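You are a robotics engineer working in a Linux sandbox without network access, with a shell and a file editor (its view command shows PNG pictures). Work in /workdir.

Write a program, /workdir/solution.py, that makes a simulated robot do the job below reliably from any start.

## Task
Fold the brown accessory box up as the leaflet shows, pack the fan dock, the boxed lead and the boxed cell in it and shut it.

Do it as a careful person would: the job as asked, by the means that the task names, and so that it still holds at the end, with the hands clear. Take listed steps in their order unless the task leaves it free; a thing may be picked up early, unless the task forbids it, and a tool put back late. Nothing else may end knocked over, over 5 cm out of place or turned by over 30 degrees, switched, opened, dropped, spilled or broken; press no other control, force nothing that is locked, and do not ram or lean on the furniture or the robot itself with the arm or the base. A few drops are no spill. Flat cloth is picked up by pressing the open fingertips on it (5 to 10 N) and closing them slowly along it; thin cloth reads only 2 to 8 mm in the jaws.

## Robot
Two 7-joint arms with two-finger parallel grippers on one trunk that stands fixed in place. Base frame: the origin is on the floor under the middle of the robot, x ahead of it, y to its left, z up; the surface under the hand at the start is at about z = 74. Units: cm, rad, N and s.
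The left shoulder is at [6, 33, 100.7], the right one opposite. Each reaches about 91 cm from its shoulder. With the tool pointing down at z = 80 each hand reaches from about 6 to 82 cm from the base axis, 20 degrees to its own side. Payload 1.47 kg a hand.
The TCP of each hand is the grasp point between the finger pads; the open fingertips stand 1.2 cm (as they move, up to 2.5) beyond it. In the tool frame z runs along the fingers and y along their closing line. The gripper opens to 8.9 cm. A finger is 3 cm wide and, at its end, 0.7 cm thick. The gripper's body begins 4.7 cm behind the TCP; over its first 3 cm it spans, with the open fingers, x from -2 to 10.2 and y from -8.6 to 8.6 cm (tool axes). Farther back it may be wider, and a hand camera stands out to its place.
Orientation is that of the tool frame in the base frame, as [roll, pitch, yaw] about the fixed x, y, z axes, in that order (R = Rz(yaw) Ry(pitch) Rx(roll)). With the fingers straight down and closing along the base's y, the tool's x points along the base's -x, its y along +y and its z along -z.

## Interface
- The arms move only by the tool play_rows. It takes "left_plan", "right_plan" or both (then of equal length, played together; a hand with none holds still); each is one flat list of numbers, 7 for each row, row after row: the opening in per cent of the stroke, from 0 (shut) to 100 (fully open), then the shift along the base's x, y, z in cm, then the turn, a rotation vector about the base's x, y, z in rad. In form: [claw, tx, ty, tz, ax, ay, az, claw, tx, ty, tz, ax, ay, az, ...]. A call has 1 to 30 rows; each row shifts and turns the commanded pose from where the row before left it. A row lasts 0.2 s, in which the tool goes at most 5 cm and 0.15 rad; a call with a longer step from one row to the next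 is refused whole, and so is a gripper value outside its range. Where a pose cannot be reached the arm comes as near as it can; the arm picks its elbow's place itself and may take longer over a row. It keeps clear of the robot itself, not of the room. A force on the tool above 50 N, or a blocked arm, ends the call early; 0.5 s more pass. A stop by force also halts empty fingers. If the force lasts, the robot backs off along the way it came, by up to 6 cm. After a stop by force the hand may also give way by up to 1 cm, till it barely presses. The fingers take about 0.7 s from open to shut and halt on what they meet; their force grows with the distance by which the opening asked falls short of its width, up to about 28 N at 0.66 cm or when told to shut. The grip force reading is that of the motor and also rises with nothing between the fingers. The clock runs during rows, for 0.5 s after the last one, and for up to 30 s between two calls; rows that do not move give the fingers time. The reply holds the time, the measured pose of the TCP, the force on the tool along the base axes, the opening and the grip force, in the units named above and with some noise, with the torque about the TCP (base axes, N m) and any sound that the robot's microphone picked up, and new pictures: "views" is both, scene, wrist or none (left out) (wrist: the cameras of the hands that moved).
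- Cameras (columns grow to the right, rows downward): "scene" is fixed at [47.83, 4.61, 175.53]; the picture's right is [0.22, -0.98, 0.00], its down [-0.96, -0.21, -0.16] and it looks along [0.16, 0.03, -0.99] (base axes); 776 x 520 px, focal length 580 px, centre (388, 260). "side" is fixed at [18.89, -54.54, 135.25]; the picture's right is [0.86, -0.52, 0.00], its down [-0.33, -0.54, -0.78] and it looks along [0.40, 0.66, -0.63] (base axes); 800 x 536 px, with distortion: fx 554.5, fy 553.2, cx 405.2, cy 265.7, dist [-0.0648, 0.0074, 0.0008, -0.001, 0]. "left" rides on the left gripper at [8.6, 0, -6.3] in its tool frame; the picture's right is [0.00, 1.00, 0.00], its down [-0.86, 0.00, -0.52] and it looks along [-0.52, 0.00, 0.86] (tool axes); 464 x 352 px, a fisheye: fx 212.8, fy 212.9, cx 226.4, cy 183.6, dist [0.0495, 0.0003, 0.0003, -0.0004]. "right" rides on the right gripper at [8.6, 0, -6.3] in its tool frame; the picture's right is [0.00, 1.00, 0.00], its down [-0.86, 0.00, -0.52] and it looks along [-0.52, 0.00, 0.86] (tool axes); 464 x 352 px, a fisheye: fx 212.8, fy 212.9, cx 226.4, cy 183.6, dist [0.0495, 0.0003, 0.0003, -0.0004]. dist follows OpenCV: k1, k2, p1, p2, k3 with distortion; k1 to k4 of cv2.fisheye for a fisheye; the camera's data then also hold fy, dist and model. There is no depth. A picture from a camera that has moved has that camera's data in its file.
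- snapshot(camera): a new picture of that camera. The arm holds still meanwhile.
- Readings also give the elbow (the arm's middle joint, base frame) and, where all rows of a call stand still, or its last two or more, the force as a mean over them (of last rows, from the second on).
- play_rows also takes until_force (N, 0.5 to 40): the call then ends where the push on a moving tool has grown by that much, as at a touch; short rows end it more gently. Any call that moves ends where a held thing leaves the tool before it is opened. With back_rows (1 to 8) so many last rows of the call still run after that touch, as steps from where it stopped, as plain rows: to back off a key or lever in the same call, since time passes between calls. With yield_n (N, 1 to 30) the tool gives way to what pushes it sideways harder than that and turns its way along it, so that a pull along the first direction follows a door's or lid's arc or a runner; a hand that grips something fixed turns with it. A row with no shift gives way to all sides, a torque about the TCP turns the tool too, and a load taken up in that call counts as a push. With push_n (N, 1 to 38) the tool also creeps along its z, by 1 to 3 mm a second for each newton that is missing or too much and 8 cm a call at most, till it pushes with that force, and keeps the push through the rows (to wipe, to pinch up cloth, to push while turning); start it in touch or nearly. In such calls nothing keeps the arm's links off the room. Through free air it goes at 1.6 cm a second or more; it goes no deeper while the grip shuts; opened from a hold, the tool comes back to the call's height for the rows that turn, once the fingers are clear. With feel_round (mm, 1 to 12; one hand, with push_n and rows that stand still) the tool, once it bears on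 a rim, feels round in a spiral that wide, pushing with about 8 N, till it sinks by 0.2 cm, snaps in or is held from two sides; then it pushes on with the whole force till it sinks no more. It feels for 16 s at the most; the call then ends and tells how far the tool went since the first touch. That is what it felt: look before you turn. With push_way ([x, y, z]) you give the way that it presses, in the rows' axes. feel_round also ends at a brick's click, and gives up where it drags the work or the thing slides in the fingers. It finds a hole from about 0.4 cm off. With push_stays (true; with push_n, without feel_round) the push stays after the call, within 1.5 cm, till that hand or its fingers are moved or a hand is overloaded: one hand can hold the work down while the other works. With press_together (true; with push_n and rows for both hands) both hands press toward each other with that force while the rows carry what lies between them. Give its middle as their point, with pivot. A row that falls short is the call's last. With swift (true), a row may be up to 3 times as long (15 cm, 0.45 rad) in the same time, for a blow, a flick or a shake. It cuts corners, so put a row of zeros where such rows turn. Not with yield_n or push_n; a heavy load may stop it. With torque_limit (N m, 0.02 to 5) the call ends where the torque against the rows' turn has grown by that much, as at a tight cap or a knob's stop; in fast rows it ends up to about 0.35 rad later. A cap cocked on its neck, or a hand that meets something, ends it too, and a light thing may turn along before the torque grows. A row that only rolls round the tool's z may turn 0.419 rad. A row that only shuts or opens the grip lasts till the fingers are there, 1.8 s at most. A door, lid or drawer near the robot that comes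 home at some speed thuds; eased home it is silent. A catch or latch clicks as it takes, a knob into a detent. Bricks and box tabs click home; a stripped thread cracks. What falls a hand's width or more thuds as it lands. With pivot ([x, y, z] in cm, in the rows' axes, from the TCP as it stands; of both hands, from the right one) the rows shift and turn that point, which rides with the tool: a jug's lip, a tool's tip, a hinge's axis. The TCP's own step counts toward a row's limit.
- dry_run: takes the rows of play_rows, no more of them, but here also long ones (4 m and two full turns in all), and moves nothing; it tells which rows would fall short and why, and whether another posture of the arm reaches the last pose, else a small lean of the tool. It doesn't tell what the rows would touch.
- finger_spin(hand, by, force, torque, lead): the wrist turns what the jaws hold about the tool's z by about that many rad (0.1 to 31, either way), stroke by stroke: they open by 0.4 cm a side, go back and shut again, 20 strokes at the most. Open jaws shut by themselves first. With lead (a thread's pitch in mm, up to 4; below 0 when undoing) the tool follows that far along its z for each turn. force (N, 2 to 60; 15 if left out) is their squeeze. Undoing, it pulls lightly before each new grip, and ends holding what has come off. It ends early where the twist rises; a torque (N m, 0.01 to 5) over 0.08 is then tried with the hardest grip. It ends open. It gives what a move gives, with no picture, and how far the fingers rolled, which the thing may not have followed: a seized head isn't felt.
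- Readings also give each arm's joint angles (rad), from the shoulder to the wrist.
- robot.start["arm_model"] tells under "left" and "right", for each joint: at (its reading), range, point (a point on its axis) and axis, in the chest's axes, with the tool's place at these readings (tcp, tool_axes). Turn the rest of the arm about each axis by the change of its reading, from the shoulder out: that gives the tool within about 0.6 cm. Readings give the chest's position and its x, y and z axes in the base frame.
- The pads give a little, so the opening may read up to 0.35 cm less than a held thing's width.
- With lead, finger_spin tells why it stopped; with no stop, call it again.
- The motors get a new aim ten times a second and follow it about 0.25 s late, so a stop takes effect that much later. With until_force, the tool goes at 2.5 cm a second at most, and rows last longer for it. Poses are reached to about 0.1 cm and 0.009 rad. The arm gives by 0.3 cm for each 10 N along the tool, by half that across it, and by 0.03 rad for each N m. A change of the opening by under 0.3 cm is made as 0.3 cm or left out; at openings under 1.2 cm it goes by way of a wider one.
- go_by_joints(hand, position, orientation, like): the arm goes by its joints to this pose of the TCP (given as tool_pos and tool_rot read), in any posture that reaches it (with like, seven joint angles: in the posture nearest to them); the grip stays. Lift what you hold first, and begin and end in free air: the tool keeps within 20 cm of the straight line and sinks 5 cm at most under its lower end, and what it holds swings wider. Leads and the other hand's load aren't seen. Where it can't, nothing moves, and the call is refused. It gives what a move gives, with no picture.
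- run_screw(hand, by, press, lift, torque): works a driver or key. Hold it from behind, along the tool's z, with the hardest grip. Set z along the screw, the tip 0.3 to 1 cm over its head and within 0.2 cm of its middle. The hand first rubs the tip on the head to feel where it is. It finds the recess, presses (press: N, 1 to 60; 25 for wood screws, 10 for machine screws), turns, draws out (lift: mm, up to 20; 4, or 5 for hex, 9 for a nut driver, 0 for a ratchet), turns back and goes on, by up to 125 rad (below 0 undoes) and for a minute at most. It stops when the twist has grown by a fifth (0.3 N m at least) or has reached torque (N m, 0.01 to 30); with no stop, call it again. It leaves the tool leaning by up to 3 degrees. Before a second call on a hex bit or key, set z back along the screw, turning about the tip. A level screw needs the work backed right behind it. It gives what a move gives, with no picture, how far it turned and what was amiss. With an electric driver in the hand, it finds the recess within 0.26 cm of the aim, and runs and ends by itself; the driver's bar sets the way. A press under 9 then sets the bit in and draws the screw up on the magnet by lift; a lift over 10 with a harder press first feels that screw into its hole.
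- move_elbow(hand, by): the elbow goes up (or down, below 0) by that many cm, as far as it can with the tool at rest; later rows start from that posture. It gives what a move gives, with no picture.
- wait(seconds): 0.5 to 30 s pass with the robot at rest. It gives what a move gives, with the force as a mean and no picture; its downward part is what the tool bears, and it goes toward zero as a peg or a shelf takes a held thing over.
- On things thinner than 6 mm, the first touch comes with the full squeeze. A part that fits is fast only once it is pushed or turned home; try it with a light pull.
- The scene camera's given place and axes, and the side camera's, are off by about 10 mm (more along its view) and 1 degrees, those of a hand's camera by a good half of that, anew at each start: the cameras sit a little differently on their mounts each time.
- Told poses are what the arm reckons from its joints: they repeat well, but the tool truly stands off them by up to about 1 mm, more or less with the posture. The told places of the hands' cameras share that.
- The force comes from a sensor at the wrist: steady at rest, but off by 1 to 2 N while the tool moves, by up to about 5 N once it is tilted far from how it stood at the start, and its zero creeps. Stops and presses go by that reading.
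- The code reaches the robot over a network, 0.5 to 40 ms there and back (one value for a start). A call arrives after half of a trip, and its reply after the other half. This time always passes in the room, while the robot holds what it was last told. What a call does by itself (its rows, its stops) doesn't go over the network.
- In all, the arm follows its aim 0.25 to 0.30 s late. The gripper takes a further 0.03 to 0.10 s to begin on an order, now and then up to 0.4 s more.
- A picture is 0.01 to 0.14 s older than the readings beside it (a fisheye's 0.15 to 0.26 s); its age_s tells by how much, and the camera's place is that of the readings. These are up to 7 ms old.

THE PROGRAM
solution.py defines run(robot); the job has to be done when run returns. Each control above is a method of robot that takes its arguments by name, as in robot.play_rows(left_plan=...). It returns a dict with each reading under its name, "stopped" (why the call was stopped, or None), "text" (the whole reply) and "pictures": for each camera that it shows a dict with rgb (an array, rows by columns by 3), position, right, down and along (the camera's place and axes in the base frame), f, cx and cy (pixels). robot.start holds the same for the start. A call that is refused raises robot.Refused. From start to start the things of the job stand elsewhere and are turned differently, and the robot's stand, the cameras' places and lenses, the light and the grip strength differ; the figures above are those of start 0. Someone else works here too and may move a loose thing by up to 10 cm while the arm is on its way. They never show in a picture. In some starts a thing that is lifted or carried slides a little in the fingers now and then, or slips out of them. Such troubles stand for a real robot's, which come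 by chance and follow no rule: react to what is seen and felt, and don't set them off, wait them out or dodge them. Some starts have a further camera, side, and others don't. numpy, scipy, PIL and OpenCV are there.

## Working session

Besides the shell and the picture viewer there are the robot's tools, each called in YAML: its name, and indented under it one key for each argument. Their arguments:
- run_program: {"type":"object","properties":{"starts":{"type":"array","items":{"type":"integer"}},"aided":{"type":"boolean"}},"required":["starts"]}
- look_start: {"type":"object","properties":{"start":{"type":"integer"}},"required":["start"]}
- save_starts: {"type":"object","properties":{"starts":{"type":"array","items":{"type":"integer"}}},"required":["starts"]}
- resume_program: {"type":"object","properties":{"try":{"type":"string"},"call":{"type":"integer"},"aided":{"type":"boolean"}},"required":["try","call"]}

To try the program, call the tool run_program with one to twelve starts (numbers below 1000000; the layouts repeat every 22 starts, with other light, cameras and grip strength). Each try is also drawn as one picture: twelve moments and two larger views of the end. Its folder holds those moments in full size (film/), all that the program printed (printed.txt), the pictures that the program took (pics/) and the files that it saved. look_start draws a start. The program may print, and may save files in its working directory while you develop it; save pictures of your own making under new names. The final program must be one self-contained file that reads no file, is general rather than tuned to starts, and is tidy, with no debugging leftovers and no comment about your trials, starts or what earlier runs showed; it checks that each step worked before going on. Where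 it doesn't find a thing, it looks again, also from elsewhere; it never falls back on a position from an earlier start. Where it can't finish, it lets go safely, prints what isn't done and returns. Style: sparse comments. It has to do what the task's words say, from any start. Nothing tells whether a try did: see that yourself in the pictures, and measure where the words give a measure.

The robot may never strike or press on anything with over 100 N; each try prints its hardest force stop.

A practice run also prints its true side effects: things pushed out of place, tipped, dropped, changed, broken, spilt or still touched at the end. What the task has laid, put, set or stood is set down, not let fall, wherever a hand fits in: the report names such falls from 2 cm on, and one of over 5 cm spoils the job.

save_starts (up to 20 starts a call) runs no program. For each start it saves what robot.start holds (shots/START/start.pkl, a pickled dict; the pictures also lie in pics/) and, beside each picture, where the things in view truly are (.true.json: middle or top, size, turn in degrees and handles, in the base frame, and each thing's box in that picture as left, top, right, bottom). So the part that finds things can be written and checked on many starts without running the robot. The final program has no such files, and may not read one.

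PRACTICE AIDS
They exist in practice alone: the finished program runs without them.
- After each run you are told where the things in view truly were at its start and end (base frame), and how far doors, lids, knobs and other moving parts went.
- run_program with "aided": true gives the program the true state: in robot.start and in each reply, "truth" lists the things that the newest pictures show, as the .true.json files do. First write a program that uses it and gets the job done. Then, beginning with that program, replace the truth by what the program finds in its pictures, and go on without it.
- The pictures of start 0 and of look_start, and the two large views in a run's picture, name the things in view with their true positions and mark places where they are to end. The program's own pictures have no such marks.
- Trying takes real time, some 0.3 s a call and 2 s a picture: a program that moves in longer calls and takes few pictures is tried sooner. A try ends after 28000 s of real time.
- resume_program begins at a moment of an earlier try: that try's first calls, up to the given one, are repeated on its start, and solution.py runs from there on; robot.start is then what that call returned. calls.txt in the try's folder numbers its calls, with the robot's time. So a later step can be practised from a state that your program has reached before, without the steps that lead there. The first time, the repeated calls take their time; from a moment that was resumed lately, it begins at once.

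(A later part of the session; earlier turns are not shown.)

```bash
cd /workdir && cat dev/core.py dev/base.py dev/job.py
```

```text
import re
from collections import namedtuple
from contextlib import suppress
from itertools import product

import cv2
import numpy as np
from scipy.spatial.transform import Rotation

HANDS = ("left", "right")
STROKE = 8.87
FINGER = 0.7
X, Y, Z = np.eye(3)


class Failed(Exception):
    pass


def vec(*v):
    return np.array(v, float)


def unit(v):
    return v / np.linalg.norm(v)


def turn(axis, degrees):
    return Rotation.from_rotvec(np.radians(degrees) * np.asarray(axis, float)).as_matrix()


def rotvec(R):
    return Rotation.from_matrix(R).as_rotvec()


def sin(degrees):
    return np.sin(np.radians(degrees))


def cos(degrees):
    return np.cos(np.radians(degrees))


def tip_reach(width):
    """How far the fingertips stand beyond the TCP at this opening."""
    return np.sqrt(5.5 ** 2 - (width / 2 - 0.89) ** 2) - 2.99


def attitude(camera, lean=0.0, toward=X):
    """Fingers down, the wrist leaning `toward`, the hand camera on the side `camera`."""
    R = np.column_stack([camera, np.cross(-Z, camera), -Z])
    return turn(unit(np.cross(Z, toward)), lean) @ R


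class Pose:
    """A hand's pose, given by the point midway between its fingertips."""

    def __init__(self, tip, R, width=0.0):
        self.tip, self.R, self.width = np.array(tip, float), R, width

    @property
    def tcp(self):
        return self.tip - self.R[:, 2] * tip_reach(self.width)

    def shifted(self, by):
        return Pose(self.tip + by, self.R, self.width)

    def opened(self, width):
        return Pose(self.tip, self.R, width)


class Chain:
    """Kinematics of one arm."""

    def __init__(self, model, chest):
        self.at, self.range = np.array(model["at"]), np.array(model["range"])
        self.points = np.array(model["point"]) + chest
        self.axes = np.array([unit(np.array(a)) for a in model["axis"]])
        self.tcp = np.array(model["tcp"]) + chest
        self.R = Rotation.from_matrix(np.array(model["tool_axes"]).T).as_matrix()

    def forward(self, q):
        R, t, points, axes = np.eye(3), np.zeros(3), [], []
        steps = Rotation.from_rotvec(self.axes * (q - self.at)[:, None]).as_matrix()
        for point, axis, step in zip(self.points, self.axes, steps):
            points.append(R @ point + t)
            axes.append(R @ axis)
            t, R = t + R @ (point - step @ point), R @ step
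        return R @ self.tcp + t, R @ self.R, np.array(points), np.array(axes)

    def solve(self, pose):
        """Joint angles with the elbow up and out, or None if out of reach."""
        q, free = vec(0.4, 0.3, 0.15, 1.6, 0, 1.2, 0), [0, 1, 3, 4, 5, 6]
        for _ in range(80):
            p, R, points, axes = self.forward(q)
            miss = np.r_[pose.tcp - p, 30 * rotvec(pose.R @ R.T)]
            if np.linalg.norm(miss) < 0.05:
                q[6] = (q[6] + np.pi) % (2 * np.pi) - np.pi
                return q
            J = np.vstack([np.cross(axes, p - points).T, 30 * axes.T])[:, free]
            step = np.linalg.solve(J.T @ J + np.eye(6), J.T @ miss)
            q[free] += step * min(1, 0.5 / np.abs(step).max())
        return None


class Arms:
    """Plays poses on the robot and keeps track of what was commanded."""

    def __init__(self, robot):
        self.robot, self.reply, self.clicks = robot, robot.start, 0
        chest = np.array(robot.start["chest position"])
        self.chain = {h: Chain(robot.start["arm_model"][h], chest) for h in HANDS}
        self.aim = {}
        for h in HANDS:
            self.aim[h] = self.pose(h, self.width(h) if self.width(h) > 0.2 else 0.0)

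    def take(self, reply):
        self.reply = reply
        self.clicks += sum(line.count("click") for line in reply["text"].split("\n") if line.startswith("heard"))

    def width(self, hand):
        return min(STROKE, max(0.0, self.reply[hand + "_grip_width"]))

    def force(self, hand):
        return np.array(self.reply[hand + "_contact_force"])

    def joints(self, hand):
        return np.array(self.reply[hand + "_joint angles"])

    def pose(self, hand, width=None):
        """The measured pose."""
        width = self.aim[hand].width if width is None else width
        R = Rotation.from_euler("xyz", self.reply[hand + "_tool_rot"]).as_matrix()
        return Pose(self.reply[hand + "_tool_pos"] + R[:, 2] * tip_reach(width), R, width)

    def links(self, hand):
        """Centres and radii of balls that cover the arm."""
        _, _, joints, _ = self.chain[hand].forward(self.joints(hand))
        pose = self.pose(hand)
        x, _, z = pose.R.T
        line = [*joints[[0, 2, 3, 4, 6]], pose.tcp - 9 * z]
        centres = np.vstack([np.linspace(a, b, 6) for a, b in zip(line, line[1:])] + [pose.tcp - 7 * z + 8 * x, pose.tcp - 4 * z, pose.tcp])
        return centres, np.r_[np.repeat([8, 8, 7, 6.5, 5.5], 6), 3.5, 4.5, 2.5]

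    def rows(self, hand, poses, step, swing):
        last, out = self.aim[hand], []
        for pose in poses:
            spin = rotvec(pose.R @ last.R.T)
            way = max(np.linalg.norm(pose.tip - last.tip), np.linalg.norm(pose.tcp - last.tcp))
            n = max(1, int(np.ceil(max(way / step, np.linalg.norm(spin) / swing) - 1e-6)))
            for k in np.arange(1, n + 1) / n:
                R = Rotation.from_rotvec(spin * k).as_matrix() @ last.R
                out.append(Pose(last.tip + k * (pose.tip - last.tip), R, last.width + k * (pose.width - last.width)))
            last = pose
        return out

    def play(self, paths, step=3.5, swing=0.14, carrying=False, **options):
        """Runs each hand through its poses; False if the robot stopped on the way."""
        rows = {h: self.rows(h, path, step, swing) for h, path in paths.items()}
        first, count = 0, max(len(r) for r in rows.values())
        while first < count:
            plans = {h + "_plan": [] for h in rows}
            for h, r in rows.items():
                for i in range(first, min(count, first + 30)):
                    pose, last = r[min(i, len(r) - 1)], self.aim[h]
                    row = [min(100, 100 * pose.width / STROKE), *(pose.tcp - last.tcp), *rotvec(pose.R @ last.R.T)]
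                    plans[h + "_plan"] += [float(v) for v in row]
                    self.aim[h] = pose
            self.take(self.robot.play_rows(**plans, **options))
            stopped = self.reply["stopped"]
            if stopped or "push_n" in options:
                for h in rows:
                    self.aim[h] = self.pose(h)
            if not stopped:
                first += 30
                continue
            released = re.search(r"row (\d+).*left the tool", stopped)
            if carrying or not released:
                return False
            done = min(first + int(released[1]), count - 1)
            rest = {h: r[min(done, len(r) - 1):] for h, r in rows.items()}
            return self.play(rest, step, swing, **options)
        return True

    def move(self, hand, *poses, **options):
        return self.play({hand: poses}, **options)

    def shift(self, hand, by, **options):
        return self.move(hand, self.aim[hand].shifted(by), **options)

    def grip(self, hand, width):
        aim = self.aim[hand]
        pose = Pose(aim.tcp + aim.R[:, 2] * tip_reach(width), aim.R, width)
        self.move(hand, pose, pose)

    def wait(self, seconds):
        self.take(self.robot.wait(seconds=seconds))

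    def reaches(self, hand, *poses):
        for pose in poses:
            q = self.chain[hand].solve(pose)
            if q is None or abs(q[6]) > 2.9:
                return False
        return True

    def swing_to(self, hand, pose):
        """Goes to a pose in free air, ending in the preferred posture."""
        q = self.chain[hand].solve(pose)
        if q is None:
            raise Failed("a place is out of the %s hand's reach" % hand)
        if abs(pose.width - self.aim[hand].width) > 0.05:
            self.grip(hand, pose.width)
        try:
            self.take(self.robot.go_by_joints(
                hand=hand, position=pose.tcp.tolist(),
                orientation=Rotation.from_matrix(pose.R).as_euler("xyz").tolist(), like=q.tolist()))
            self.aim[hand] = self.pose(hand)
        except self.robot.Refused:
            self.move(hand, pose, until_force=25)
        now = self.pose(hand)
        if np.linalg.norm(now.tip - pose.tip) > 1.5 or np.linalg.norm(rotvec(now.R @ pose.R.T)) > 0.1:
            raise Failed("the %s hand did not get to its place" % hand)


class Bench:
    """Knows where things are, gets the hands to them and pins the box."""

    def __init__(self, robot):
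        self.arms = Arms(robot)
        self.table = 74.0
        self.mounts, self.greys = {camera: np.zeros(6) for camera in robot.start["pictures"]}, {}
        self.items, self.stowed, self.top, self.work = packing_list(), [], None, None
        self.box, self.angles, self.holding = None, {}, {}

    @property
    def front(self):
        return HANDS[self.box.side < 0]

    @property
    def back(self):
        return HANDS[self.box.side > 0]

    def outward(self, hand):
        return self.box.y if hand == self.front else -self.box.y

    def rise(self, hand, height=14.0):
        self.holding.pop(hand, None)
        aim = self.arms.aim[hand]
        if aim.tip[2] < self.table + height - 0.5:
            self.arms.shift(hand, Z * (self.table + height - aim.tip[2]))

    def travel(self, hand, pose, height=14.0):
        """Goes over everything to a point straight above the pose."""
        self.rise(hand, height)
        self.arms.swing_to(hand, pose.shifted(Z * max(0, self.table + height - pose.tip[2])))

    def park(self, hand):
        side = Y if hand == "left" else -Y
        self.travel(hand, Pose(vec(42, 0, self.table + 22) + 36 * side, attitude(side)), 22)

    def make_way(self, hand, pose):
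        other = HANDS[hand == "left"]
        if np.linalg.norm((self.arms.aim[other].tip - pose.tip)[:2]) < 24:
            self.park(other)

    def press(self, hand, pose, force):
        """Comes down on the box and keeps pressing it onto the table, without dragging at it."""
        arms, push = self.arms, dict(step=0.4, push_n=force, push_stays=True, push_way=[0, 0, -1])
        self.make_way(hand, pose)
        self.travel(hand, pose)
        if arms.move(hand, pose.shifted(0.6 * Z), until_force=12):
            arms.move(hand, pose.shifted(-1.2 * Z), step=0.25, until_force=0.3 * force)
            arms.move(hand, *[arms.aim[hand]] * 7, **push)
            log("   pressed", arms.force(hand), arms.joints(hand)[3], end="")
            if not arms.move(hand, *[arms.aim[hand].shifted(arms.force(hand) * vec(1, 1, 0) / 20)] * 5, **push):
                arms.move(hand, *[arms.aim[hand]] * 7, **push)
            log("   hold", arms.force(hand), self.box.local(arms.pose(hand).tip))
            if arms.force(hand)[2] > 0.6 * force:
                return True
        self.rise(hand)
        return False

    def hold(self, hand, x, y, z=CARD, force=35.0, lean=20):
        """Makes sure that the hand pins the box at this place of it."""
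        for _ in range(4):
            if self.holding.get(hand) == (x, y) and self.arms.force(hand)[2] > 0.5 * force:
                if np.linalg.norm((self.box.local(self.arms.pose(hand).tip) - (x, y, 0))[:2]) < (0.5 if z > 1 else 1.5):
                    return
            for a in (lean, 30, 36):
                pose = Pose(self.box.at(x, y, z + 1.5 * sin(a) * (z < 1) + 0.3), attitude(self.outward(hand), a, self.outward(hand)))
                if self.arms.reaches(hand, pose, pose.shifted(14 * Z)):
                    break
            if self.press(hand, pose, force):
                self.holding[hand] = (x, y)
            self.locate()
        raise Failed("the box could not be held down")

    def view(self, camera):
        picture = self.arms.robot.snapshot(camera=camera)["pictures"][camera]
        return View(camera, picture, {h: self.arms.links(h) for h in HANDS}, self.mounts[camera], self.greys.get(camera))

    def views(self, *cameras):
        self.arms.wait(0.5)
        return [self.view(camera) for camera in cameras]

    def locate(self, *names):
        """Measures the box's place and its angles; the named panels may stand at any angle."""
        views = self.views(*HANDS, "scene")
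        box, angles, share = track_box(views, self.box, self.angles, names)
        if share < 0.7:
            again = track_box(views, find_box(views, self.table, self.angles, self.box.side), self.angles, names)
            box, angles, share = max((box, angles, share), again, key=lambda fit: fit[2])
        log("   located %.2f" % share, end="")
        if share < 0.5:
            raise Failed("the box is not to be made out")
        self.box, self.angles = box, angles
        return views

    def approach(self, hand, pose, *names, height=14.0):
        """Hovers over a pose that goes with the box, and looks from there."""
        for _ in range(3):
            self.travel(hand, pose(), height)
            self.locate(*names)
            if np.linalg.norm((self.arms.aim[hand].tip - pose().tip)[:2]) < 2:
                return
        raise Failed("the box does not stay where it is")

    def feel_table(self, hand, box):
        pose = Pose(box.at(0, -3, CARD), attitude(Y if hand == "left" else -Y))
        self.travel(hand, pose)
        if not self.arms.move(hand, pose.shifted(4 * Z), until_force=15) or not self.arms.move(hand, pose.shifted(Z), until_force=5) \
                or self.arms.move(hand, pose.shifted(-2 * Z), step=0.12, until_force=4):
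            raise Failed("the table is not where it seems to be")
        self.table = self.arms.pose(hand).tip[2] - CARD + 0.03 * self.arms.force(hand)[2]
        log("table", self.table, self.arms.force(hand))

    def survey(self):
        """Looks at the flat blank from several sides, which also tells how each camera sits on its mount."""
        for hand in sorted(HANDS, key=lambda h: -abs(self.arms.aim[h].tip[1])):
            self.park(hand)
        self.mounts = {camera: np.zeros(6) for camera in self.mounts}
        views = self.views(*self.mounts)
        box = find_box(views, self.table, {})
        middle = box.at(0, -7)
        for hand, side in zip(HANDS, (Y, -Y)):
            for tip, R in ((middle - 5 * X + 5 * side + 20 * Z, attitude(X, 25, -X)), (middle - 4 * X + 16 * Z, attitude(unit(side / 3 - X)))):
                if self.arms.reaches(hand, Pose(tip, R)):
                    self.travel(hand, Pose(tip, R))
                    views += self.views(hand)
            if hand == HANDS[int(middle[1] < 0)]:
                self.feel_table(hand, box)
            self.park(hand)
        views += self.views("scene")
        self.greys = table_greys(views, box)
        for view in views:
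            view.balance(self.greys.get(view.camera, view.guess_grey()))
        box = box.moved(Z * (self.table - box.origin[2]))
        self.box, _, counts = fit_box(views, box, {}, {}, (14, 10, 8, 5, 3, 2, 2), calibrate=True)
        log("survey", counts[:, 0] / (counts[:, 1] + 1), self.box.origin, self.box.heading)
        if counts.sum() < 500 or (counts[:, 0] < 0.7 * counts[:, 1] - 15).any():
            raise Failed("the pictures of the blank do not agree")
        for item in self.items:
            item.find(views, np.arange(20, 100, 0.4), np.arange(-75, 70, 0.4), self.table)
        self.top = Table(views, self.box, self.items)


class Job(Packer):
    def prepare(self):
        self.survey()
        self.work = self.work_place()
        log("work", self.work.origin, self.top.edge)

    def clear_table(self):
        for item in self.items:
            if not item.place:
                self.hunt(item)
        self.make_room(self.items)

    def check_bench(self):
        """Notices things that have been moved meanwhile and gets them out of the way, or back to the work place."""
        before = self.box
        views = self.locate()
        shoved = np.linalg.norm(self.box.origin - before.origin) > 2 or abs(self.box.turn_from(before)) > 6
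        moved = []
        for item in self.items:
            place = item.place
            if not item.packed and item.match(views, place)[0] < 0.4 and self.look_for(item, views, place.origin):
                moved += [item] * bool(np.linalg.norm(item.place.origin - place.origin) > 1.5)
        self.make_room([item for item in self.items if not item.packed] if shoved else moved)
        if self.angles.get("near side", 0) > 45 and self.angles.get("back wall", 0) < 15:
            if np.linalg.norm(self.box.origin - self.work.origin) > 2 or abs(self.box.turn_from(self.work)) > 5:
                self.slide(self.work)

    def withdraw(self):
        """Lets go of whatever is held and takes both hands out of the way."""
        for hand in (h for h in HANDS if h not in self.holding):
            if self.arms.width(hand) > self.arms.aim[hand].width + 0.15:
                self.arms.grip(hand, min(STROKE, self.arms.width(hand) + 2))
            self.arms.shift(hand, -4 * self.arms.aim[hand].R[:, 2], step=1.0)
            self.rise(hand, 22)
        for hand in HANDS:
            self.park(hand)

    def steps(self):
        return [
            ("find the blank", self.prepare),
            ("make room", self.clear_table),
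            ("raise the near side", lambda: self.raise_side(NEAR)),
            ("raise the far side", lambda: self.raise_side(FAR)),
            ("fold the back ears in", self.fold_back_ears),
            ("fold the front ears in", self.fold_front_ears),
            ("roll the front wall over and lock it", self.roll_front),
            ("crease the lid's wings and flap", self.crease_lid),
            ("raise the back wall and the lid", self.raise_lid),
            *[("pack the " + item.name, lambda item=item: self.pack(item)) for item in self.items],
            ("shut the box", self.shut),
        ]


def run(robot):
    job = Job(robot)
    steps = job.steps()
    for done, (what, step) in enumerate(steps):
        log("==", what)
        for _ in range(4):
            try:
                if done >= 2:
                    job.check_bench()
                step()
                break
            except (Failed, robot.Refused) as trouble:
                print("Could not %s: %s" % (what, trouble))
                with suppress(Failed, robot.Refused):
                    job.withdraw()
        else:
            print("Not done: " + "; ".join(what for what, _ in steps[done:]))
            return
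    print("The box is folded, packed and shut.")
```

```bash
cd /workdir && ls runs/091_start313 runs/091_start313/film; sed -n 300,415p runs/091_start313/calls.txt | cut -c1-220; cat runs/091_start313/printed.txt | tail -20; cat tmp/x5.py
```

```text
runs/091_start313:
calls.txt
film
film.png
pics
printed.txt
solution.py

runs/091_start313/film:
00_0s.png
01_136s.png
02_269s.png
03_393s.png
04_616s.png
05_743s.png
06_823s.png
07_886s.png
08_990s.png
09_1091s.png
10_1121s.png
11_1172s.png
300 460.8 s play_rows
301 466.3 s wait
302 468.1 s play_rows
303 469.8 s play_rows
304 470.8 s play_rows
305 471.6 s play_rows
306 472.7 s go_by_joints
307 473.7 s wait
308 473.7 s snapshot
309 473.8 s snapshot
310 473.8 s snapshot
311 477.3 s play_rows
312 480.7 s play_rows
313 483.2 s play_rows
314 485.2 s play_rows
315 487.7 s play_rows
316 489.2 s play_rows
317 490.4 s play_rows
318 492.4 s wait
319 494.5 s wait
320 496.5 s wait
321 498.2 s play_rows
322 500.2 s wait
323 502.2 s wait
324 504.3 s wait
325 506.2 s play_rows
326 507.9 s play_rows
327 508.9 s play_rows
328 510.5 s play_rows
329 511.4 s play_rows
330 513.0 s play_rows
331 514.5 s play_rows
332 515.5 s play_rows
333 516.6 s play_rows
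334 519.3 s play_rows
335 520.8 s play_rows
336 522.5 s play_rows
337 523.7 s play_rows
338 525.4 s play_rows
339 527.1 s play_rows
340 528.8 s play_rows
341 530.0 s play_rows
342 532.3 s play_rows
343 533.3 s play_rows
344 534.5 s play_rows
345 535.6 s play_rows
346 537.3 s play_rows
347 539.0 s play_rows
348 540.2 s play_rows
349 541.4 s play_rows
350 543.7 s play_rows
351 544.8 s play_rows
352 546.5 s play_rows
353 547.9 s play_rows
354 549.6 s play_rows
355 551.3 s play_rows
356 552.4 s play_rows
357 553.6 s play_rows
358 556.0 s play_rows
359 557.0 s play_rows
360 558.7 s play_rows
361 559.9 s play_rows
362 561.6 s play_rows
363 563.3 s play_rows
364 564.5 s play_rows
365 565.6 s play_rows
366 568.0 s play_rows
367 568.9 s play_rows
368 570.6 s play_rows
369 572.0 s play_rows
370 573.9 s play_rows
371 575.6 s play_rows
372 577.3 s play_rows
373 578.4 s play_rows
374 580.1 s play_rows
375 581.5 s play_rows
376 582.6 s play_rows
377 583.9 s go_by_joints
378 584.9 s wait
379 584.9 s snapshot
380 585.0 s snapshot
381 585.0 s snapshot
382 588.7 s play_rows
383 592.0 s play_rows
384 594.6 s play_rows
385 596.6 s play_rows
386 598.5 s play_rows
387 599.9 s play_rows
388 601.1 s play_rows
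389 602.9 s play_rows
390 603.9 s play_rows
391 605.2 s play_rows
392 607.7 s play_rows
393 608.6 s play_rows
394 609.6 s play_rows
395 610.6 s play_rows
396 611.5 s play_rows
397 612.5 s play_rows
398 613.5 s play_rows
399 614.6 s play_rows
400 616.2 s play_rows
401 617.4 s play_rows
402 618.9 s play_rows
403 619.9 s play_rows
404 621.3 s go_by_joints
405 622.7 s play_rows
406 624.1 s go_by_joints
407 626.2 s play_rows
408 628.5 s go_by_joints
409 629.5 s wait
410 629.5 s snapshot
411 629.6 s snapshot
412 629.6 s snapshot
413 631.7 s play_rows
414 636.1 s go_by_joints
415 637.1 s play_rows
Could not roll the front wall over and lock it: the left hand did not get to its place
Could not roll the front wall over and lock it: the inner wall's tabs are not in their slots
Could not roll the front wall over and lock it: the inner wall's tabs are not in their slots
Could not roll the front wall over and lock it: the inner wall's tabs are not in their slots
Not done: roll the front wall over and lock it; crease the lid's wings and flap; raise the back wall and the lid; pack the fan dock; pack the boxed lead; pack the boxed cell; shut the box

OldJob = Job
class Job(OldJob):
    def steps(self):
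        return [("roll", self.roll_front)]
```

```bash
cd /workdir && cat dev/shape.py; sed -n 1,208p dev/see.py; cat dev/mk.py
```

```text
# The blank, in cm. x runs across the box, y toward its front wall.
CARD = 0.3
SIDE_X, WALL = 9.65, 4.9
FRONT_Y, BACK_Y = 8.15, -8.15
EAR_Y, EAR = 7.75, 5.8
ROLL_TOP, INNER = 0.72, 4.6
LID, FLAP = 15.3, 4.0
WING_X, WING = 9.2, 3.8
FLAP_Y = BACK_Y - WALL - LID
NEAR, FAR = -1, 1


class Frame:
    """The box's axes; `side` is 1 if the front wall is worked on from the left, else -1."""

    def __init__(self, origin, heading, side):
        self.origin, self.heading, self.side = np.array(origin, float), heading, side
        self.y = vec(cos(heading), sin(heading), 0)
        self.x = np.cross(self.y, Z) * side
        self.axes = np.column_stack([self.x, self.y, Z])

    def at(self, x, y, z=0.0):
        return self.origin + self.axes @ vec(x, y, z)

    def local(self, point):
        return (point - self.origin) @ self.axes

    def moved(self, by, degrees=0.0):
        return Frame(self.origin + by, self.heading + degrees, self.side)

    def turn_from(self, other):
        return (self.heading - other.heading + 180) % 360 - 180


def named(part, sign):
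    return ("near " if sign < 0 else "far ") + part


def cut_blank():
    """Each panel's parent, a point of its crease, the way out from there and its outline; parents come first."""
    def across(*half):
        return [*half, *[(-x, y) for x, y in half[::-1]]]

    top, inner, lid = FRONT_Y + WALL, FRONT_Y + WALL + ROLL_TOP, BACK_Y - WALL
    end = inner + INNER
    panels = {
        "base": (None, (0, 0), Y, across((SIDE_X, BACK_Y), (SIDE_X, FRONT_Y))),
        "front wall": ("base", (0, FRONT_Y), Y, across((9.5, FRONT_Y), (9.5, top))),
        "wall top": ("front wall", (0, top), Y, across((9.2, top), (9.2, inner))),
        "inner wall": ("wall top", (0, inner), Y, across((9.1, inner), (9.1, end), (7, end), (6.8, end + 0.3), (3.7, end + 0.3), (3.5, end))),
        "back wall": ("base", (0, BACK_Y), -Y, across((9.5, BACK_Y), (9.5, lid))),
        "lid": ("back wall", (0, lid), -Y, across((WING_X, lid), (WING_X, FLAP_Y))),
        "flap": ("lid", (0, FLAP_Y), -Y, across((8.4, FLAP_Y), (7.5, FLAP_Y - FLAP))),
    }
    wing = [(WING_X, -13.6), (10.7, -14.6), (12.1, -16.3), (WING_X + WING, -18.4), (WING_X + WING, -26.3), (WING_X, -27.7)]
    side = [(SIDE_X, -EAR_Y), (SIDE_X + WALL, -EAR_Y), (SIDE_X + WALL, EAR_Y), (SIDE_X, EAR_Y)]
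    ear = [(9.85, EAR_Y), (14.35, EAR_Y), (14.35, EAR_Y + EAR - 1.7), (13.4, EAR_Y + EAR), (9.85, EAR_Y + EAR)]
    for s in (NEAR, FAR):
        panels[named("side", s)] = ("base", (s * SIDE_X, 0), s * X, np.multiply(side, (s, 1)))
        panels[named("wing", s)] = ("lid", (s * WING_X, 0), s * X, np.multiply(wing, (s, 1)))
        for part, e in (("front ear", 1), ("back ear", -1)):
            panels[named(part, s)] = (named("side", s), (0, e * EAR_Y), e * Y, np.multiply(ear, (s, e)))
    return panels


def along_outline(corners, step=0.8):
    corners = np.column_stack([corners, np.zeros(len(corners))])
    pieces = [np.linspace(a, b, int(np.linalg.norm(b - a) / step) + 1, endpoint=False) for a, b in zip(corners, np.roll(corners, -1, 0))]
    return np.vstack(pieces)


BLANK = cut_blank()
RIMS = {name: np.array([along_outline(panel[3]) + Z * z for z in (0, CARD)]) for name, panel in BLANK.items()}


def folded(box, angles):
    """The rims of each panel's two faces in the base frame."""
    places, rims = {None: (box.axes, box.origin)}, []
    for name, (parent, crease, out, _) in BLANK.items():
        R, t = places[parent]
        bend, crease = turn(np.cross(out, Z), angles.get(name, 0.0)), vec(*crease, CARD / 2)
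        places[name] = R @ bend, t + R @ (crease - bend @ crease)
        rims.append(RIMS[name] @ places[name][0].T + places[name][1])
    return rims


def ramp(values, low, high):
    return np.clip((values - low) / (high - low), 0, 1)


class View:
    """A picture, with what in it is card and what is hidden by the robot."""

    def __init__(self, camera, picture, links, mount, grey=None):
        self.camera, self.lens, self.mount = camera, picture, mount
        self.axes = np.column_stack([picture[k] for k in ("right", "down", "along")])
        self.raw = cv2.GaussianBlur(picture["rgb"].astype(np.float32), (0, 0), 0.8) + 1
        self.known = np.ones(self.raw.shape[:2], np.uint8)
        if camera in HANDS:
            self.known[300:] = 0
        for hand, (centres, radii) in links.items():
            distances = np.linalg.norm(centres - picture["position"], axis=1)
            for (u, v), radius, distance in zip(self.project(centres), radii, distances):
                if hand != camera and distance > radius + 1 and abs(u) + abs(v) < 3000:
                    cv2.circle(self.known, (int(u), int(v)), int(picture["f"] * np.arcsin(radius / distance) * 1.15), 0, -1)
        self.balance(self.guess_grey() if grey is None else grey)
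        self.known &= (self.rgb.max(2) > 0.42) | ((self.rgb.max(2) > 0.25) & (self.card > 0.9))

    def guess_grey(self):
        pixels = self.raw[::3, ::3][self.known[::3, ::3] > 0]
        pixels = pixels[pixels[:, 1] > 0.5 * np.median(pixels)]
        tints, tint, grey = np.log(pixels[:, ::2] / pixels[:, 1:2]), np.zeros(2), np.median(pixels, 0)
        for reach in (0.3, 0.2, 0.1):
            near = np.linalg.norm(tints - tint, axis=1) < reach
            if near.any():
                tint = np.median(tints[near], 0)
                grey = np.median(pixels[near, 1]) * np.exp(vec(tint[0], 0, tint[1]))
        return grey

    def balance(self, grey):
        """Rates the colours against that of the table."""
        self.rgb = self.raw / grey.astype(np.float32)
        r, g, b = np.moveaxis(self.rgb, 2, 0)
        self.warmth = r - b
        brown = abs((r - g) / np.maximum(r - b, 0.01) - 0.45) < 0.22
        self.card = ramp(r / b, 1.28, 1.6) * brown
        self.paint = {"blue": ramp(b / r, 1.13, 1.28), "green": ramp(g / np.maximum(r, b), 1.08, 1.2),
                      "orange": ramp((r - b) * r / b, 1.35, 1.8) * brown, "white": ramp(self.rgb.min(2), 1.12, 1.32) * (r < 1.25 * b)}
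        self.light = np.log(self.rgb.max(2))

    def project(self, points, mount=None):
        lens, mount = self.lens, self.mount if mount is None else mount
        p = ((points - lens["position"]) @ self.axes - mount[:3]) @ Rotation.from_rotvec(mount[3:]).as_matrix()
        side, k = np.linalg.norm(p[..., :2], axis=-1, keepdims=True) + 1e-9, lens.get("dist", np.zeros(5))
        if lens.get("model") == "fisheye":
            a = np.arctan2(side, p[..., 2:])
            uv = p[..., :2] / side * a * np.polyval([*k[3::-1], 1], np.minimum(a, 1.6) ** 2)
        else:
            uv = p[..., :2] / np.maximum(p[..., 2:], 1e-3)
            r2, swap = np.minimum((uv ** 2).sum(-1, keepdims=True), 2), vec(k[3], k[2])
            uv = uv * (np.polyval([k[4], k[1], k[0], 1], r2) + 2 * (np.clip(uv, -2, 2) @ swap)[..., None]) + r2 * swap
        return uv * (lens["f"], lens.get("fy", lens["f"])) + (lens["cx"], lens["cy"])

    def sample(self, image, uv):
        grid = uv.reshape(-1, uv.shape[-2], 2).astype(np.float32)
        return cv2.remap(image.astype(np.float32), grid, None, cv2.INTER_LINEAR).reshape(uv.shape[:-1] + image.shape[2:])

    def silhouette(self, rims):
        mask = np.zeros_like(self.known)
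        for rim in rims:
            under, over = np.rint(np.clip(self.project(rim), -2000, 2000) * 8).astype(np.int32)
            for outline in (under, over, (under + over) // 2):
                cv2.fillPoly(mask, [outline], 1, shift=3)
        return mask

    def agreement(self, rims):
        return float(((2 * self.card - 1) * self.known * self.silhouette(rims)).sum()) / self.lens["f"] ** 2

    def edges(self, rims, reach):
        """Pairs points of the model's outline with the card's edge: their indices, normals and places in the picture."""
        mask = self.silhouette(rims)
        flat = [self.project(rim) for rim in rims]
        uv = np.concatenate([(p + np.roll(p, -1, 1)) / 2 for p in flat], 1).reshape(-1, 2)
        step = np.concatenate([np.roll(p, -1, 1) - p for p in flat], 1).reshape(-1, 2)
        normal = step[:, ::-1] * (1, -1) / (np.linalg.norm(step, axis=1, keepdims=True) + 1e-9)
        cover = self.sample(mask, uv[:, None] + normal[:, None] * vec(-3, -1.3, 1.3, 3)[:, None])
        normal *= np.where(cover[:, 3] > cover[:, 0], -1, 1)[:, None]
        index = np.flatnonzero((abs(cover[:, 0] - cover[:, 3]) > 0.9) & (cover[:, 1:3].min(1) < 0.35))
        self.in_sight = 0
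        if not len(index):
            return index, normal[index], uv[index]
        offsets = np.arange(-reach - 3, reach + 3.1, 0.5)
        line = uv[index, None] + normal[index, None] * offsets[:, None]
        warmth, card, known = (self.sample(image, line) for image in (self.warmth, self.card, self.known))
        self.in_sight = int((known[:, len(offsets) // 2 - 6:len(offsets) // 2 + 7].min(1) > 0.9).sum())
        drop = (warmth[:, 4:-8] - warmth[:, 8:-4]) * (card[:, :-12] > 0.6) * (card[:, 12:] < 0.4) * (known[:, :-12] * known[:, 12:] > 0.9)
        best = (drop / (1 + (offsets[6:-6] / reach) ** 2)).argmax(1)
        weight = np.maximum(drop - 0.6 * drop[np.arange(len(best)), best][:, None], 0) * (abs(np.arange(drop.shape[1]) - best[:, None]) < 4)
        good = (drop.max(1) > 0.02) & (weight.sum(1) > 0)
        found = (weight @ offsets[6:-6])[good] / weight.sum(1)[good]
        index = index[good]
        return index, normal[index], uv[index] + normal[index] * found[:, None]


def rim_points(rims):
    return np.concatenate([(p + np.roll(p, -1, 1)) / 2 for p in rims], 1).reshape(-1, 3)


def fit_box(views, box, angles, spread, reaches=(12, 8, 5, 3, 3), calibrate=False):
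    """Fits the box's place, the angles named in `spread` and, to calibrate, the cameras' mounts to the card's edges.

    Also returns, for each view, how many points of the outline lie on an edge and how many are in sight.
    """
    names = list(spread)
    mounts = {v.camera: v.mount for v in views}
    cameras = list(mounts) if calibrate else []
    sigma = [3, 3, 1e-4, 8, *spread.values()]
    for camera in cameras:
        sigma += [0.6] * 3 + [0.011] * 3 if camera in HANDS else [1.2] * 3 + [0.02] * 3
    sigma, start = np.array(sigma), {c: m.copy() for c, m in mounts.items()}

    def state(p):
        p = p * sigma
        moves = dict(zip(cameras, p[4 + len(names):].reshape(-1, 6)))
        return (box.moved(p[:3], p[3]), {**angles, **{n: angles.get(n, 0) + a for n, a in zip(names, p[4:])}},
                {c: start[c] + moves.get(c, 0) for c in start})

    def misses(p):
        place, bends, sits = state(p)
        points = rim_points(folded(place, bends))
        return np.concatenate([((v.project(points[i], sits[v.camera]) - uv) * n).sum(1) for v, (i, n, uv) in zip(views, pairs)])

    p = np.zeros(len(sigma))
    for reach in reaches:
        rims = folded(*state(p)[:2])
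        pairs = [v.edges(rims, reach) for v in views]
        miss = misses(p)
        J = np.column_stack([(misses(p + 1e-3 * e) - miss) / 1e-3 for e in np.eye(len(p))])
        step = np.zeros(len(p))
        for _ in range(6):
            weight = 0.3 / (1 + ((miss + J @ step) / (0.3 * reach)) ** 2)
            step = -np.linalg.solve(J.T @ (J * weight[:, None]) + np.eye(len(p)), J.T @ (weight * miss) + p)
        p += step
        for camera, mount in state(p)[2].items():
            mounts[camera][:] = mount
    hits = np.split(abs(misses(p)) < 2, np.cumsum([len(pair[0]) for pair in pairs])[:-1])
    return (*state(p)[:2], np.array([(hit.sum(), view.in_sight) for hit, view in zip(hits, views)]))


def plan_view(views, points, image=lambda view: 2 * view.card - 1):
    """The views' mean of an image at these points, and how many of them see each point."""
    total = count = 0
    for view in views:
        uv = view.project(points)
        seen = view.sample(view.known, uv) > 0.9
        values = view.sample(image(view), uv)
        total, count = total + values * (seen[..., None] if values.ndim > seen.ndim else seen), count + seen
    return total / np.maximum(count[..., None] if np.ndim(total) > count.ndim else count, 1), count


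def grid(xs, ys, z):
    return np.stack(np.meshgrid(xs, ys, [z], indexing="ij"), -1)[:, :, 0].astype(float)


def find_box(views, table, angles, side=None):
    """Searches the whole table for the box's outline."""
    cell, half = 0.5, 72
    xs, ys = np.arange(-20, 135, cell), np.arange(-90, 90, cell)
    card = plan_view(views, grid(xs, ys, table + CARD))[0].astype(np.float32)
    best = (-np.inf, None)
    for heading in range(-180, 180, 4) if side is None else range(30 * side, 154 * side, 4 * side):
        shape = np.zeros((2 * half + 1,) * 2, np.uint8)
        for rim in folded(Frame(np.zeros(3), heading, side or 1), angles):
            cv2.fillPoly(shape, [np.rint(rim[0, :, 1::-1] / cell + half).astype(np.int32)], 1)
        template = 2.0 * shape - cv2.dilate(shape, np.ones((7, 7), np.uint8))
        _, score, _, (j, i) = cv2.minMaxLoc(cv2.matchTemplate(card, template.astype(np.float32), cv2.TM_CCORR))
        if score > best[0]:
            best = score, Frame((xs[i + half], ys[j + half], table), heading, side or (1 if heading >= 0 else -1))
    return best[1]


def table_greys(views, box):
    """The colour that each camera gives the table round the flat blank."""
    ring = np.array([[box.at(x, y) for x in (-19, -17, 17, 19) for y in range(-26, 15)] + [box.at(x, y) for x in range(-14, 15) for y in (-37, -35, 21, 23)]])
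    seen = {view.camera: [] for view in views}
    for view in views:
        uv = view.project(ring)
        seen[view.camera] += list(view.sample(view.raw, uv)[view.sample(view.known, uv) > 0.9])
    greys = {}
    for camera, pixels in seen.items():
        if len(pixels) > 20:
            pixels = np.array(pixels)
            level = np.percentile(pixels[:, 1], 60)
            greys[camera] = np.median(pixels[abs(pixels[:, 1] / level - 1) < 0.15], 0)
    return greys


def likeliest(views, box, angles, names):
    """The angles of the named panels that explain the pictures best; of equally good ones, the nearest to those expected."""
    trials = np.array(list(product(np.arange(0, 105, 8.0), repeat=len(names))))
    scores = np.array([sum(view.agreement(folded(box, {**angles, **dict(zip(names, trial))})) for view in views) for trial in trials])
    fair = trials[scores >= scores.max() - 0.03 ** len(names) * np.ptp(scores)]
    return dict(zip(names, fair[abs(fair - [angles.get(name, 0) for name in names]).sum(1).argmin()]))


def track_box(views, box, angles, names):
    """The box's place and angles from those last known, and the share of its outline that the pictures bear out."""
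    if names:
        angles = {**angles, **likeliest(views, box, angles, names)}
    spread = {name: 6.0 for name, angle in angles.items() if angle > 10 or name in names}
    box, angles, counts = fit_box(views, box, angles, spread)
    return box, angles, counts[:, 0].sum() / (counts[:, 1].sum() + 20)
"""mk.py final | mk.py dev [extra.py] | mk.py resume FOLDER CALL FIRST [LAST] [extra.py]"""
import sys,re,ast,pickle
parts='core shape see items base fold pack job'.split()
s=''.join(open('/workdir/dev/%s.py'%p).read() for p in parts)
a=sys.argv[1:]
if a[0]=='final':
    s=''.join(l for l in s.splitlines(True) if not re.match(r'\s*(log|note)\(',l) and not l.rstrip().endswith('# dev'))
else:
    s+=open('/workdir/dev/aid.py').read()
    if a[0]=='resume':
        s+='STATE=%r\nFIRST=%s\n'%(pickle.load(open('/workdir/runs/%s/state_%04d.pkl'%(a[1],int(a[2])),'rb')),a[3])
        if len(a)>4 and a[4].isdigit(): s+='LAST_STEP=%s\n'%a[4]
    if a[-1].endswith('.py'): s+=open(a[-1]).read()
ast.parse(s); open('/workdir/solution.py','w').write(s); print(len(s.splitlines()),'lines')
```

```bash
cd /workdir && cat runs/094_start313/solution.py; cat runs/094_start313/printed.txt; cat dev/aid.py; grep -n "rolled\|squeezed\|backed\|locked\|pulled" runs/093_start313/log.txt | cut -c1-260
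```

```text
import cv2
def run(robot):
    print("\n".join(l for l in robot.start["text"].split("\n") if not l.startswith(("chest", "right_j", "left_j", "right_e", "left_e", "right_t", "right_f", "right_g"))))
    for c in ("left", "scene"):
        cv2.imwrite("now_%s.png" % c, robot.snapshot(camera=c)["pictures"][c]["rgb"][:, :, ::-1])
t: 598.5
left_tool_pos: [54.77, 13.06, 80.76]
left_tool_rot: [2.791, -0.005, 0.004]
left_contact_force: [-0.2, 3.4, 0.0]
left_torque: [0.02, 0.01, -0.01]
left_grip_width: 4.35
left_finger_force: 1.9
right_contact_force: [0.2, -1.2, 33.7]
right_still pressing with: 35
left joints allow a turn about the tool's z of: [4.014, -3.316]


import pickle, sys, zlib
np.set_printoptions(precision=2, suppress=True, linewidth=200)
class Known(dict):
    def __missing__(self, k):
        return {'centre': [0, 0, 0]}


TRUE = Known()
SHORT = {"right side": "nS", "left side": "fS", "right front ear": "nFE", "left front ear": "fFE", "right back ear": "nBE", "left back ear": "fBE",
         "front wall": "FW", "wall top": "WT", "inner wall": "IW", "back wall": "BW", "lid": "LID", "lid flap": "FL", "right lid wing": "nW", "left lid wing": "fW"}
ROBOT = [None]
LAST = {}
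QUIET = False
TABLE = [74.0]


def log(*a, **k):
    print(*a, **k)


def truth(cams=None, pics=None):
    seen = {}
    for c in cams or HANDS:
        r = ROBOT[0].snapshot(camera=c)
        if pics is not None:
            pics.update(r["pictures"])
        for t in r.get("truth") or []:
            seen[t["name"].replace("brown accessory box", "").strip() or "box"] = t
    TRUE.update(seen)
    return seen


def show(tag, s):
    b = s.get("box")
    ch = []
    for k, v in SHORT.items():
        if k in s and abs(s[k]["now"] - LAST.get(k, 0)) > (0.4 if k == 'lid' else 1.5):
            LAST[k] = s[k]["now"]
            ch.append("%s=%.0f" % (v, s[k]["now"]))
    pos = b and "%.1f %.1f %.0f t%.0f" % (*b["centre"][:2], b["yaw"], b["tilt"])
    print(" [%s #%d]" % (tag, ROBOT[0].n), pos if pos != LAST.get("pos") else "", " ".join(ch))
    LAST["pos"] = pos


def note(tag, cams=None):
    show(tag, truth(cams))


def true_name(name, side):
    name = name.replace("near", "right" if side > 0 else "left").replace("far", "left" if side > 0 else "right")
    return name.replace("wing", "lid wing").replace("flap", "lid flap")


NAMES = [named(p, s) for p in ("side", "front ear", "back ear", "wing") for s in (-1, 1)] + ["front wall", "wall top", "inner wall", "back wall", "lid", "flap"]


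def true_frame(s, side=None):
    b = s["box"]
    heading = b["yaw"] + 270.0
    if "right side" in s and "left side" in s:
        d = np.array(s["left side"]["pivot"]) - s["right side"]["pivot"]
        h = np.degrees(np.arctan2(d[1], d[0])) + 90
        heading += np.clip((h - heading + 180) % 360 - 180, -0.5, 0.5)
    heading = (heading + 180) % 360 - 180
    return Frame([b["centre"][0], b["centre"][1], TABLE[0]], heading, side or (1 if heading > 0 else -1))


PlainJob, plain_run = Job, run
SH = lambda n: "".join(w[0] for w in n.split()).upper() + ("i" if "wing" in n else "")


class Job(PlainJob):
    """Saves every picture that the program takes, and compares with the truth."""
    why = None

    def view(self, camera):
        r = ROBOT[0].snapshot(camera=camera)
        p = r["pictures"][camera]
        self.seen = {t["name"].replace("brown accessory box", "").strip() or "box": t for t in r.get("truth") or []}
        TRUE.update(self.seen)
        pickle.dump(dict(camera=camera, pic={**p, "rgb": cv2.imencode(".png", p["rgb"])[1]}, links={h: self.arms.links(h) for h in HANDS}, truth=dict(TRUE), seen=list(self.seen),
                         why=self.why, mounts={c: m.copy() for c, m in self.mounts.items()}, greys=self.greys, angles=dict(self.angles),
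                         box=self.box and (self.box.origin, self.box.heading, self.box.side)), open("view_%04d.pkl" % ROBOT[0].n, "wb"))
        return View(camera, p, {h: self.arms.links(h) for h in HANDS}, self.mounts[camera], self.greys.get(camera))

    def locate(self, *names):
        self.why = (ROBOT[0].n, "locate", names)
        try:
            return super().locate(*names)
        finally:
            self.why = (ROBOT[0].n, "other", ())
            pickle.dump(self.state(), open("state_%04d.pkl" % ROBOT[0].n, "wb"))
            if "box" in TRUE:
                t = true_frame(TRUE, self.box.side)
                A = {n: TRUE.get(true_name(n, t.side), {"now": 0})["now"] for n in NAMES}
                print(" err", t.local(self.box.origin)[:2], "%.1f" % self.box.turn_from(t),
                      *["%s %.0f/%.0f" % (SH(n), a, A[n]) for n, a in self.angles.items() if n in names or abs(a - A[n]) > 12], end="")
            show("look", TRUE)

    def state(self):
        fr = lambda f: f and (f.origin.tolist(), float(f.heading), f.side)
        return dict(mounts={c: m.tolist() for c, m in self.mounts.items()}, greys={c: m.tolist() for c, m in self.greys.items()}, table=float(self.table), box=fr(self.box),
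                    work=fr(self.work), angles={n: float(a) for n, a in self.angles.items()}, holding=self.holding, items=[(fr(i.place), i.packed) for i in self.items],
                    edge=float(self.top.edge), room=zlib.compress(np.clip(self.top.room, 0, 12).astype(np.uint8).tobytes()))

    def __init__(self, robot):
        if STATE:
            robot.start.setdefault("pictures", {})
        super().__init__(robot)
        if STATE:
            s, fr = STATE, lambda f: f and Frame(*f)
            self.mounts, self.greys = ({c: np.array(m) for c, m in s[k].items()} for k in ("mounts", "greys"))
            self.table, self.box, self.work, self.angles, self.holding = s["table"], fr(s["box"]), fr(s["work"]), s["angles"], s["holding"]
            for i, (f, p) in zip(self.items, s["items"]):
                i.place, i.packed = fr(f), p
            t = self.top = Table.__new__(Table)
            t.xs, t.ys, t.edge = np.arange(15, 100, 0.5), np.arange(-75, 75, 0.5), s["edge"]
            t.room = np.frombuffer(zlib.decompress(s["room"]), np.uint8).reshape(len(t.xs), -1).astype(float)

    def steps(self):
        return [(w, f) for k, (w, f) in enumerate(super().steps()) if FIRST <= k <= LAST_STEP]


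def run(robot):
    ROBOT[0] = Spy(robot)
    if TERSE:
        sys.stdout = open("log.txt", "w", buffering=1)
    plain_run(ROBOT[0])
    if TERSE:
        sys.stdout = sys.__stdout__
        print("".join(l[:160] for l in open("log.txt") if re.search("Could not|Not done|The box is|REFUSED", l)))


STATE, FIRST, LAST_STEP, TERSE = None, 0, 99, True


class Spy:
    def __init__(self, robot):
        self.r = robot
        self.n = 0
        self.start = robot.start
        self.Refused = robot.Refused
        if "arm_model" not in self.start:
            self.start["arm_model"] = MODEL

    def __getattr__(self, name):
        def call(**kw):
            self.n += 1
            try:
                rep = getattr(self.r, name)(**kw)
            except self.r.Refused as e:
                print("REFUSED", name, str(e)[:200])
                raise
            x = [l for l in rep["text"].split("\n") if not l.startswith(("left", "right", "chest", "t:", "stops so far")) and "as much as was asked" not in l and "left the tool" not in l]
            if x and name != "snapshot":
                print("NOTE", self.n, name, [l[:150] for l in x])
            return rep
        return call


MODEL = {'left': {'at': [1.32732, -0.70721, -0.76376, 2.18533, -0.46653, 1.51704, -2.41554], 'range': [[-3.05433, 3.05433], [-2.02458, 2.05949], [-3.05433, 3.05433], [-0.05236, 3.15905], [-3.05433, 3.05433], [-1.65806, 3.10669], [-3.05433, 3.05433]], 'point': [[6.0, 33.0, 0.0], [6.0, 33.0, 0.0], [1.41, 51.48, 22.27], [5.63, 49.55, 24.74], [33.81, 29.21, 29.77], [33.81, 29.21, 29.77], [39.48, 24.17, 20.06]], 'axis': [[0.0, 0.0, -1.0], [0.9705, 0.2411, 0.0], [0.1567, -0.6306, -0.7602], [0.5742, 0.6844, -0.4493], [-0.7469, 0.6627, 0.0549], [0.6637, 0.748, -0.0002], [0.001, -0.0006, 1.0]], 'slides':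 [False, False, False, False, False, False, False], 'tcp': [39.47, 24.18, 5.08], 'tool_axes': [[-1.0, -0.0003, 0.001], [-0.0002, 1.0, 0.0006], [-0.001, 0.0006, -1.0]]}, 'right': {'at': [0.50615, -0.00646, 0.06842, 1.96262, 0.00017, 1.1849, -2.56651], 'range': [[-3.05433, 3.05433], [-2.02458, 2.05949], [-3.05433, 3.05433], [-0.05236, 3.15905], [-3.05433, 3.05433], [-1.65806, 3.10669], [-3.05433, 3.05433]], 'point': [[6.0, -33.0, 0.0], [6.0, -33.0, 0.0], [5.84, -33.09, 29.3], [10.24, -30.24, 29.33], [39.33, -11.41, 23.64], [39.33, -11.41, 23.64], [45.72, -7.28, 13.94]], 'axis': [[0.0, 0.0, 1.0], [-0.4848, 0.8746, 0.0], [-0.0056, -0.0031, 1.0], [-0.5434, 0.8395, -0.0004], [0.778, 0.5034, -0.376], [-0.5433, 0.8395, -0.0002], [0.0005, 0.0001, -1.0]], 'slides': [False, False, False, False, False, False, False], 'tcp': [45.73, -7.28, -1.04], 'tool_axes': [[-1.0, 0.0006, -0.0005], [0.0006, 1.0, 0.0001], [0.0005, 0.0001, -1.0]]}}
3: [backed #8]  nFE=102 fFE=101 FW=88 WT=58
4:5.75 [-2.   2.9 -0.3] [rolled #10]  nFE=104 fFE=103 FW=90 WT=56
5:4.68 [ 0.   2.8 -0.9] [rolled #12]  nS=79 fS=79 nFE=107 fFE=106 FW=92 WT=60 IW=2
6:4.44 [-1.8  4.1  4.5] [rolled #14]  nS=86 fS=86 WT=76 IW=8
7:4.28 [-2.9  4.8  8.1] [rolled #16]  nS=90 fS=90 WT=86
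8:4.05 [-3.8  4.8 12.1] [rolled #21]  nS=92 fS=92 nFE=105 IW=16
9:3.79 [-3.5  4.8 14.6] [rolled #26] 54.3 6.1 -180 t0 nFE=101 fFE=101 WT=83 IW=33
10:2.88 [-0.9  6.3 10.9] [rolled #28]  nFE=90 fFE=91 WT=99 IW=38
11:2.0 [-3.2  1.2 13.3] [squeezed #37]  FW=89 WT=97 IW=62
12:2.0 [-3.9 -1.4 11.7] [squeezed #46]  nS=90 fS=90 WT=95 IW=65
13:1.96 [-4.2  2.1 14.1] [squeezed #55]  IW=67
14:1.96 [-3.8  0.7 11.7] [squeezed #64]  WT=91 IW=70
15:1.88 [-4.9  0.2 13. ] [squeezed #73]  WT=89 IW=74
16:1.83 [-4.5 -0.1  9.5] [squeezed #82] 54.4 6.1 -180 t0 WT=87 IW=77
17: [locked #85]  nS=83 fS=83 nFE=82 fFE=82 FW=52 WT=67 IW=42 LID=-0
19: [backed #94]  nFE=97 fFE=100 FW=88 WT=55 IW=39
20:5.73 [-1.6  2.7 -0.3] [rolled #96]  fFE=96 FW=91
21:4.8 [-0.8  3.9 -1.6] [rolled #98]  
22:4.35 [-0.3  4.3 -0.8] [rolled #100]  
23:4.33 [-0.7  3.6  3.2] [rolled #102]  IW=49
24:3.88 [-2.4  5.9  6.6] [rolled #104]  nS=85 fS=85 nFE=95 fFE=95 IW=60
25:3.49 [-4.1  5.8  9.6] [rolled #106]  IW=72
26:2.8 [0.4 6.2 9.1] [rolled #108]  nS=88 fS=88 nFE=93 fFE=93 WT=76 IW=68
27:1.6 [-2.3  1.3  8.1] [squeezed #117]  nFE=90 fFE=90 FW=89 IW=91
28:0.92 [-4.   4.4 10.6] [squeezed #126]  WT=73 IW=107
30: [pulled #129]  FW=90 WT=80 IW=101
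31: [locked #132]  IW=99
```

```bash
cd /workdir && cp runs/094_start313/solution.py tmp/probe.py && cp tmp/probe.py solution.py
```

```text
(no output)
```

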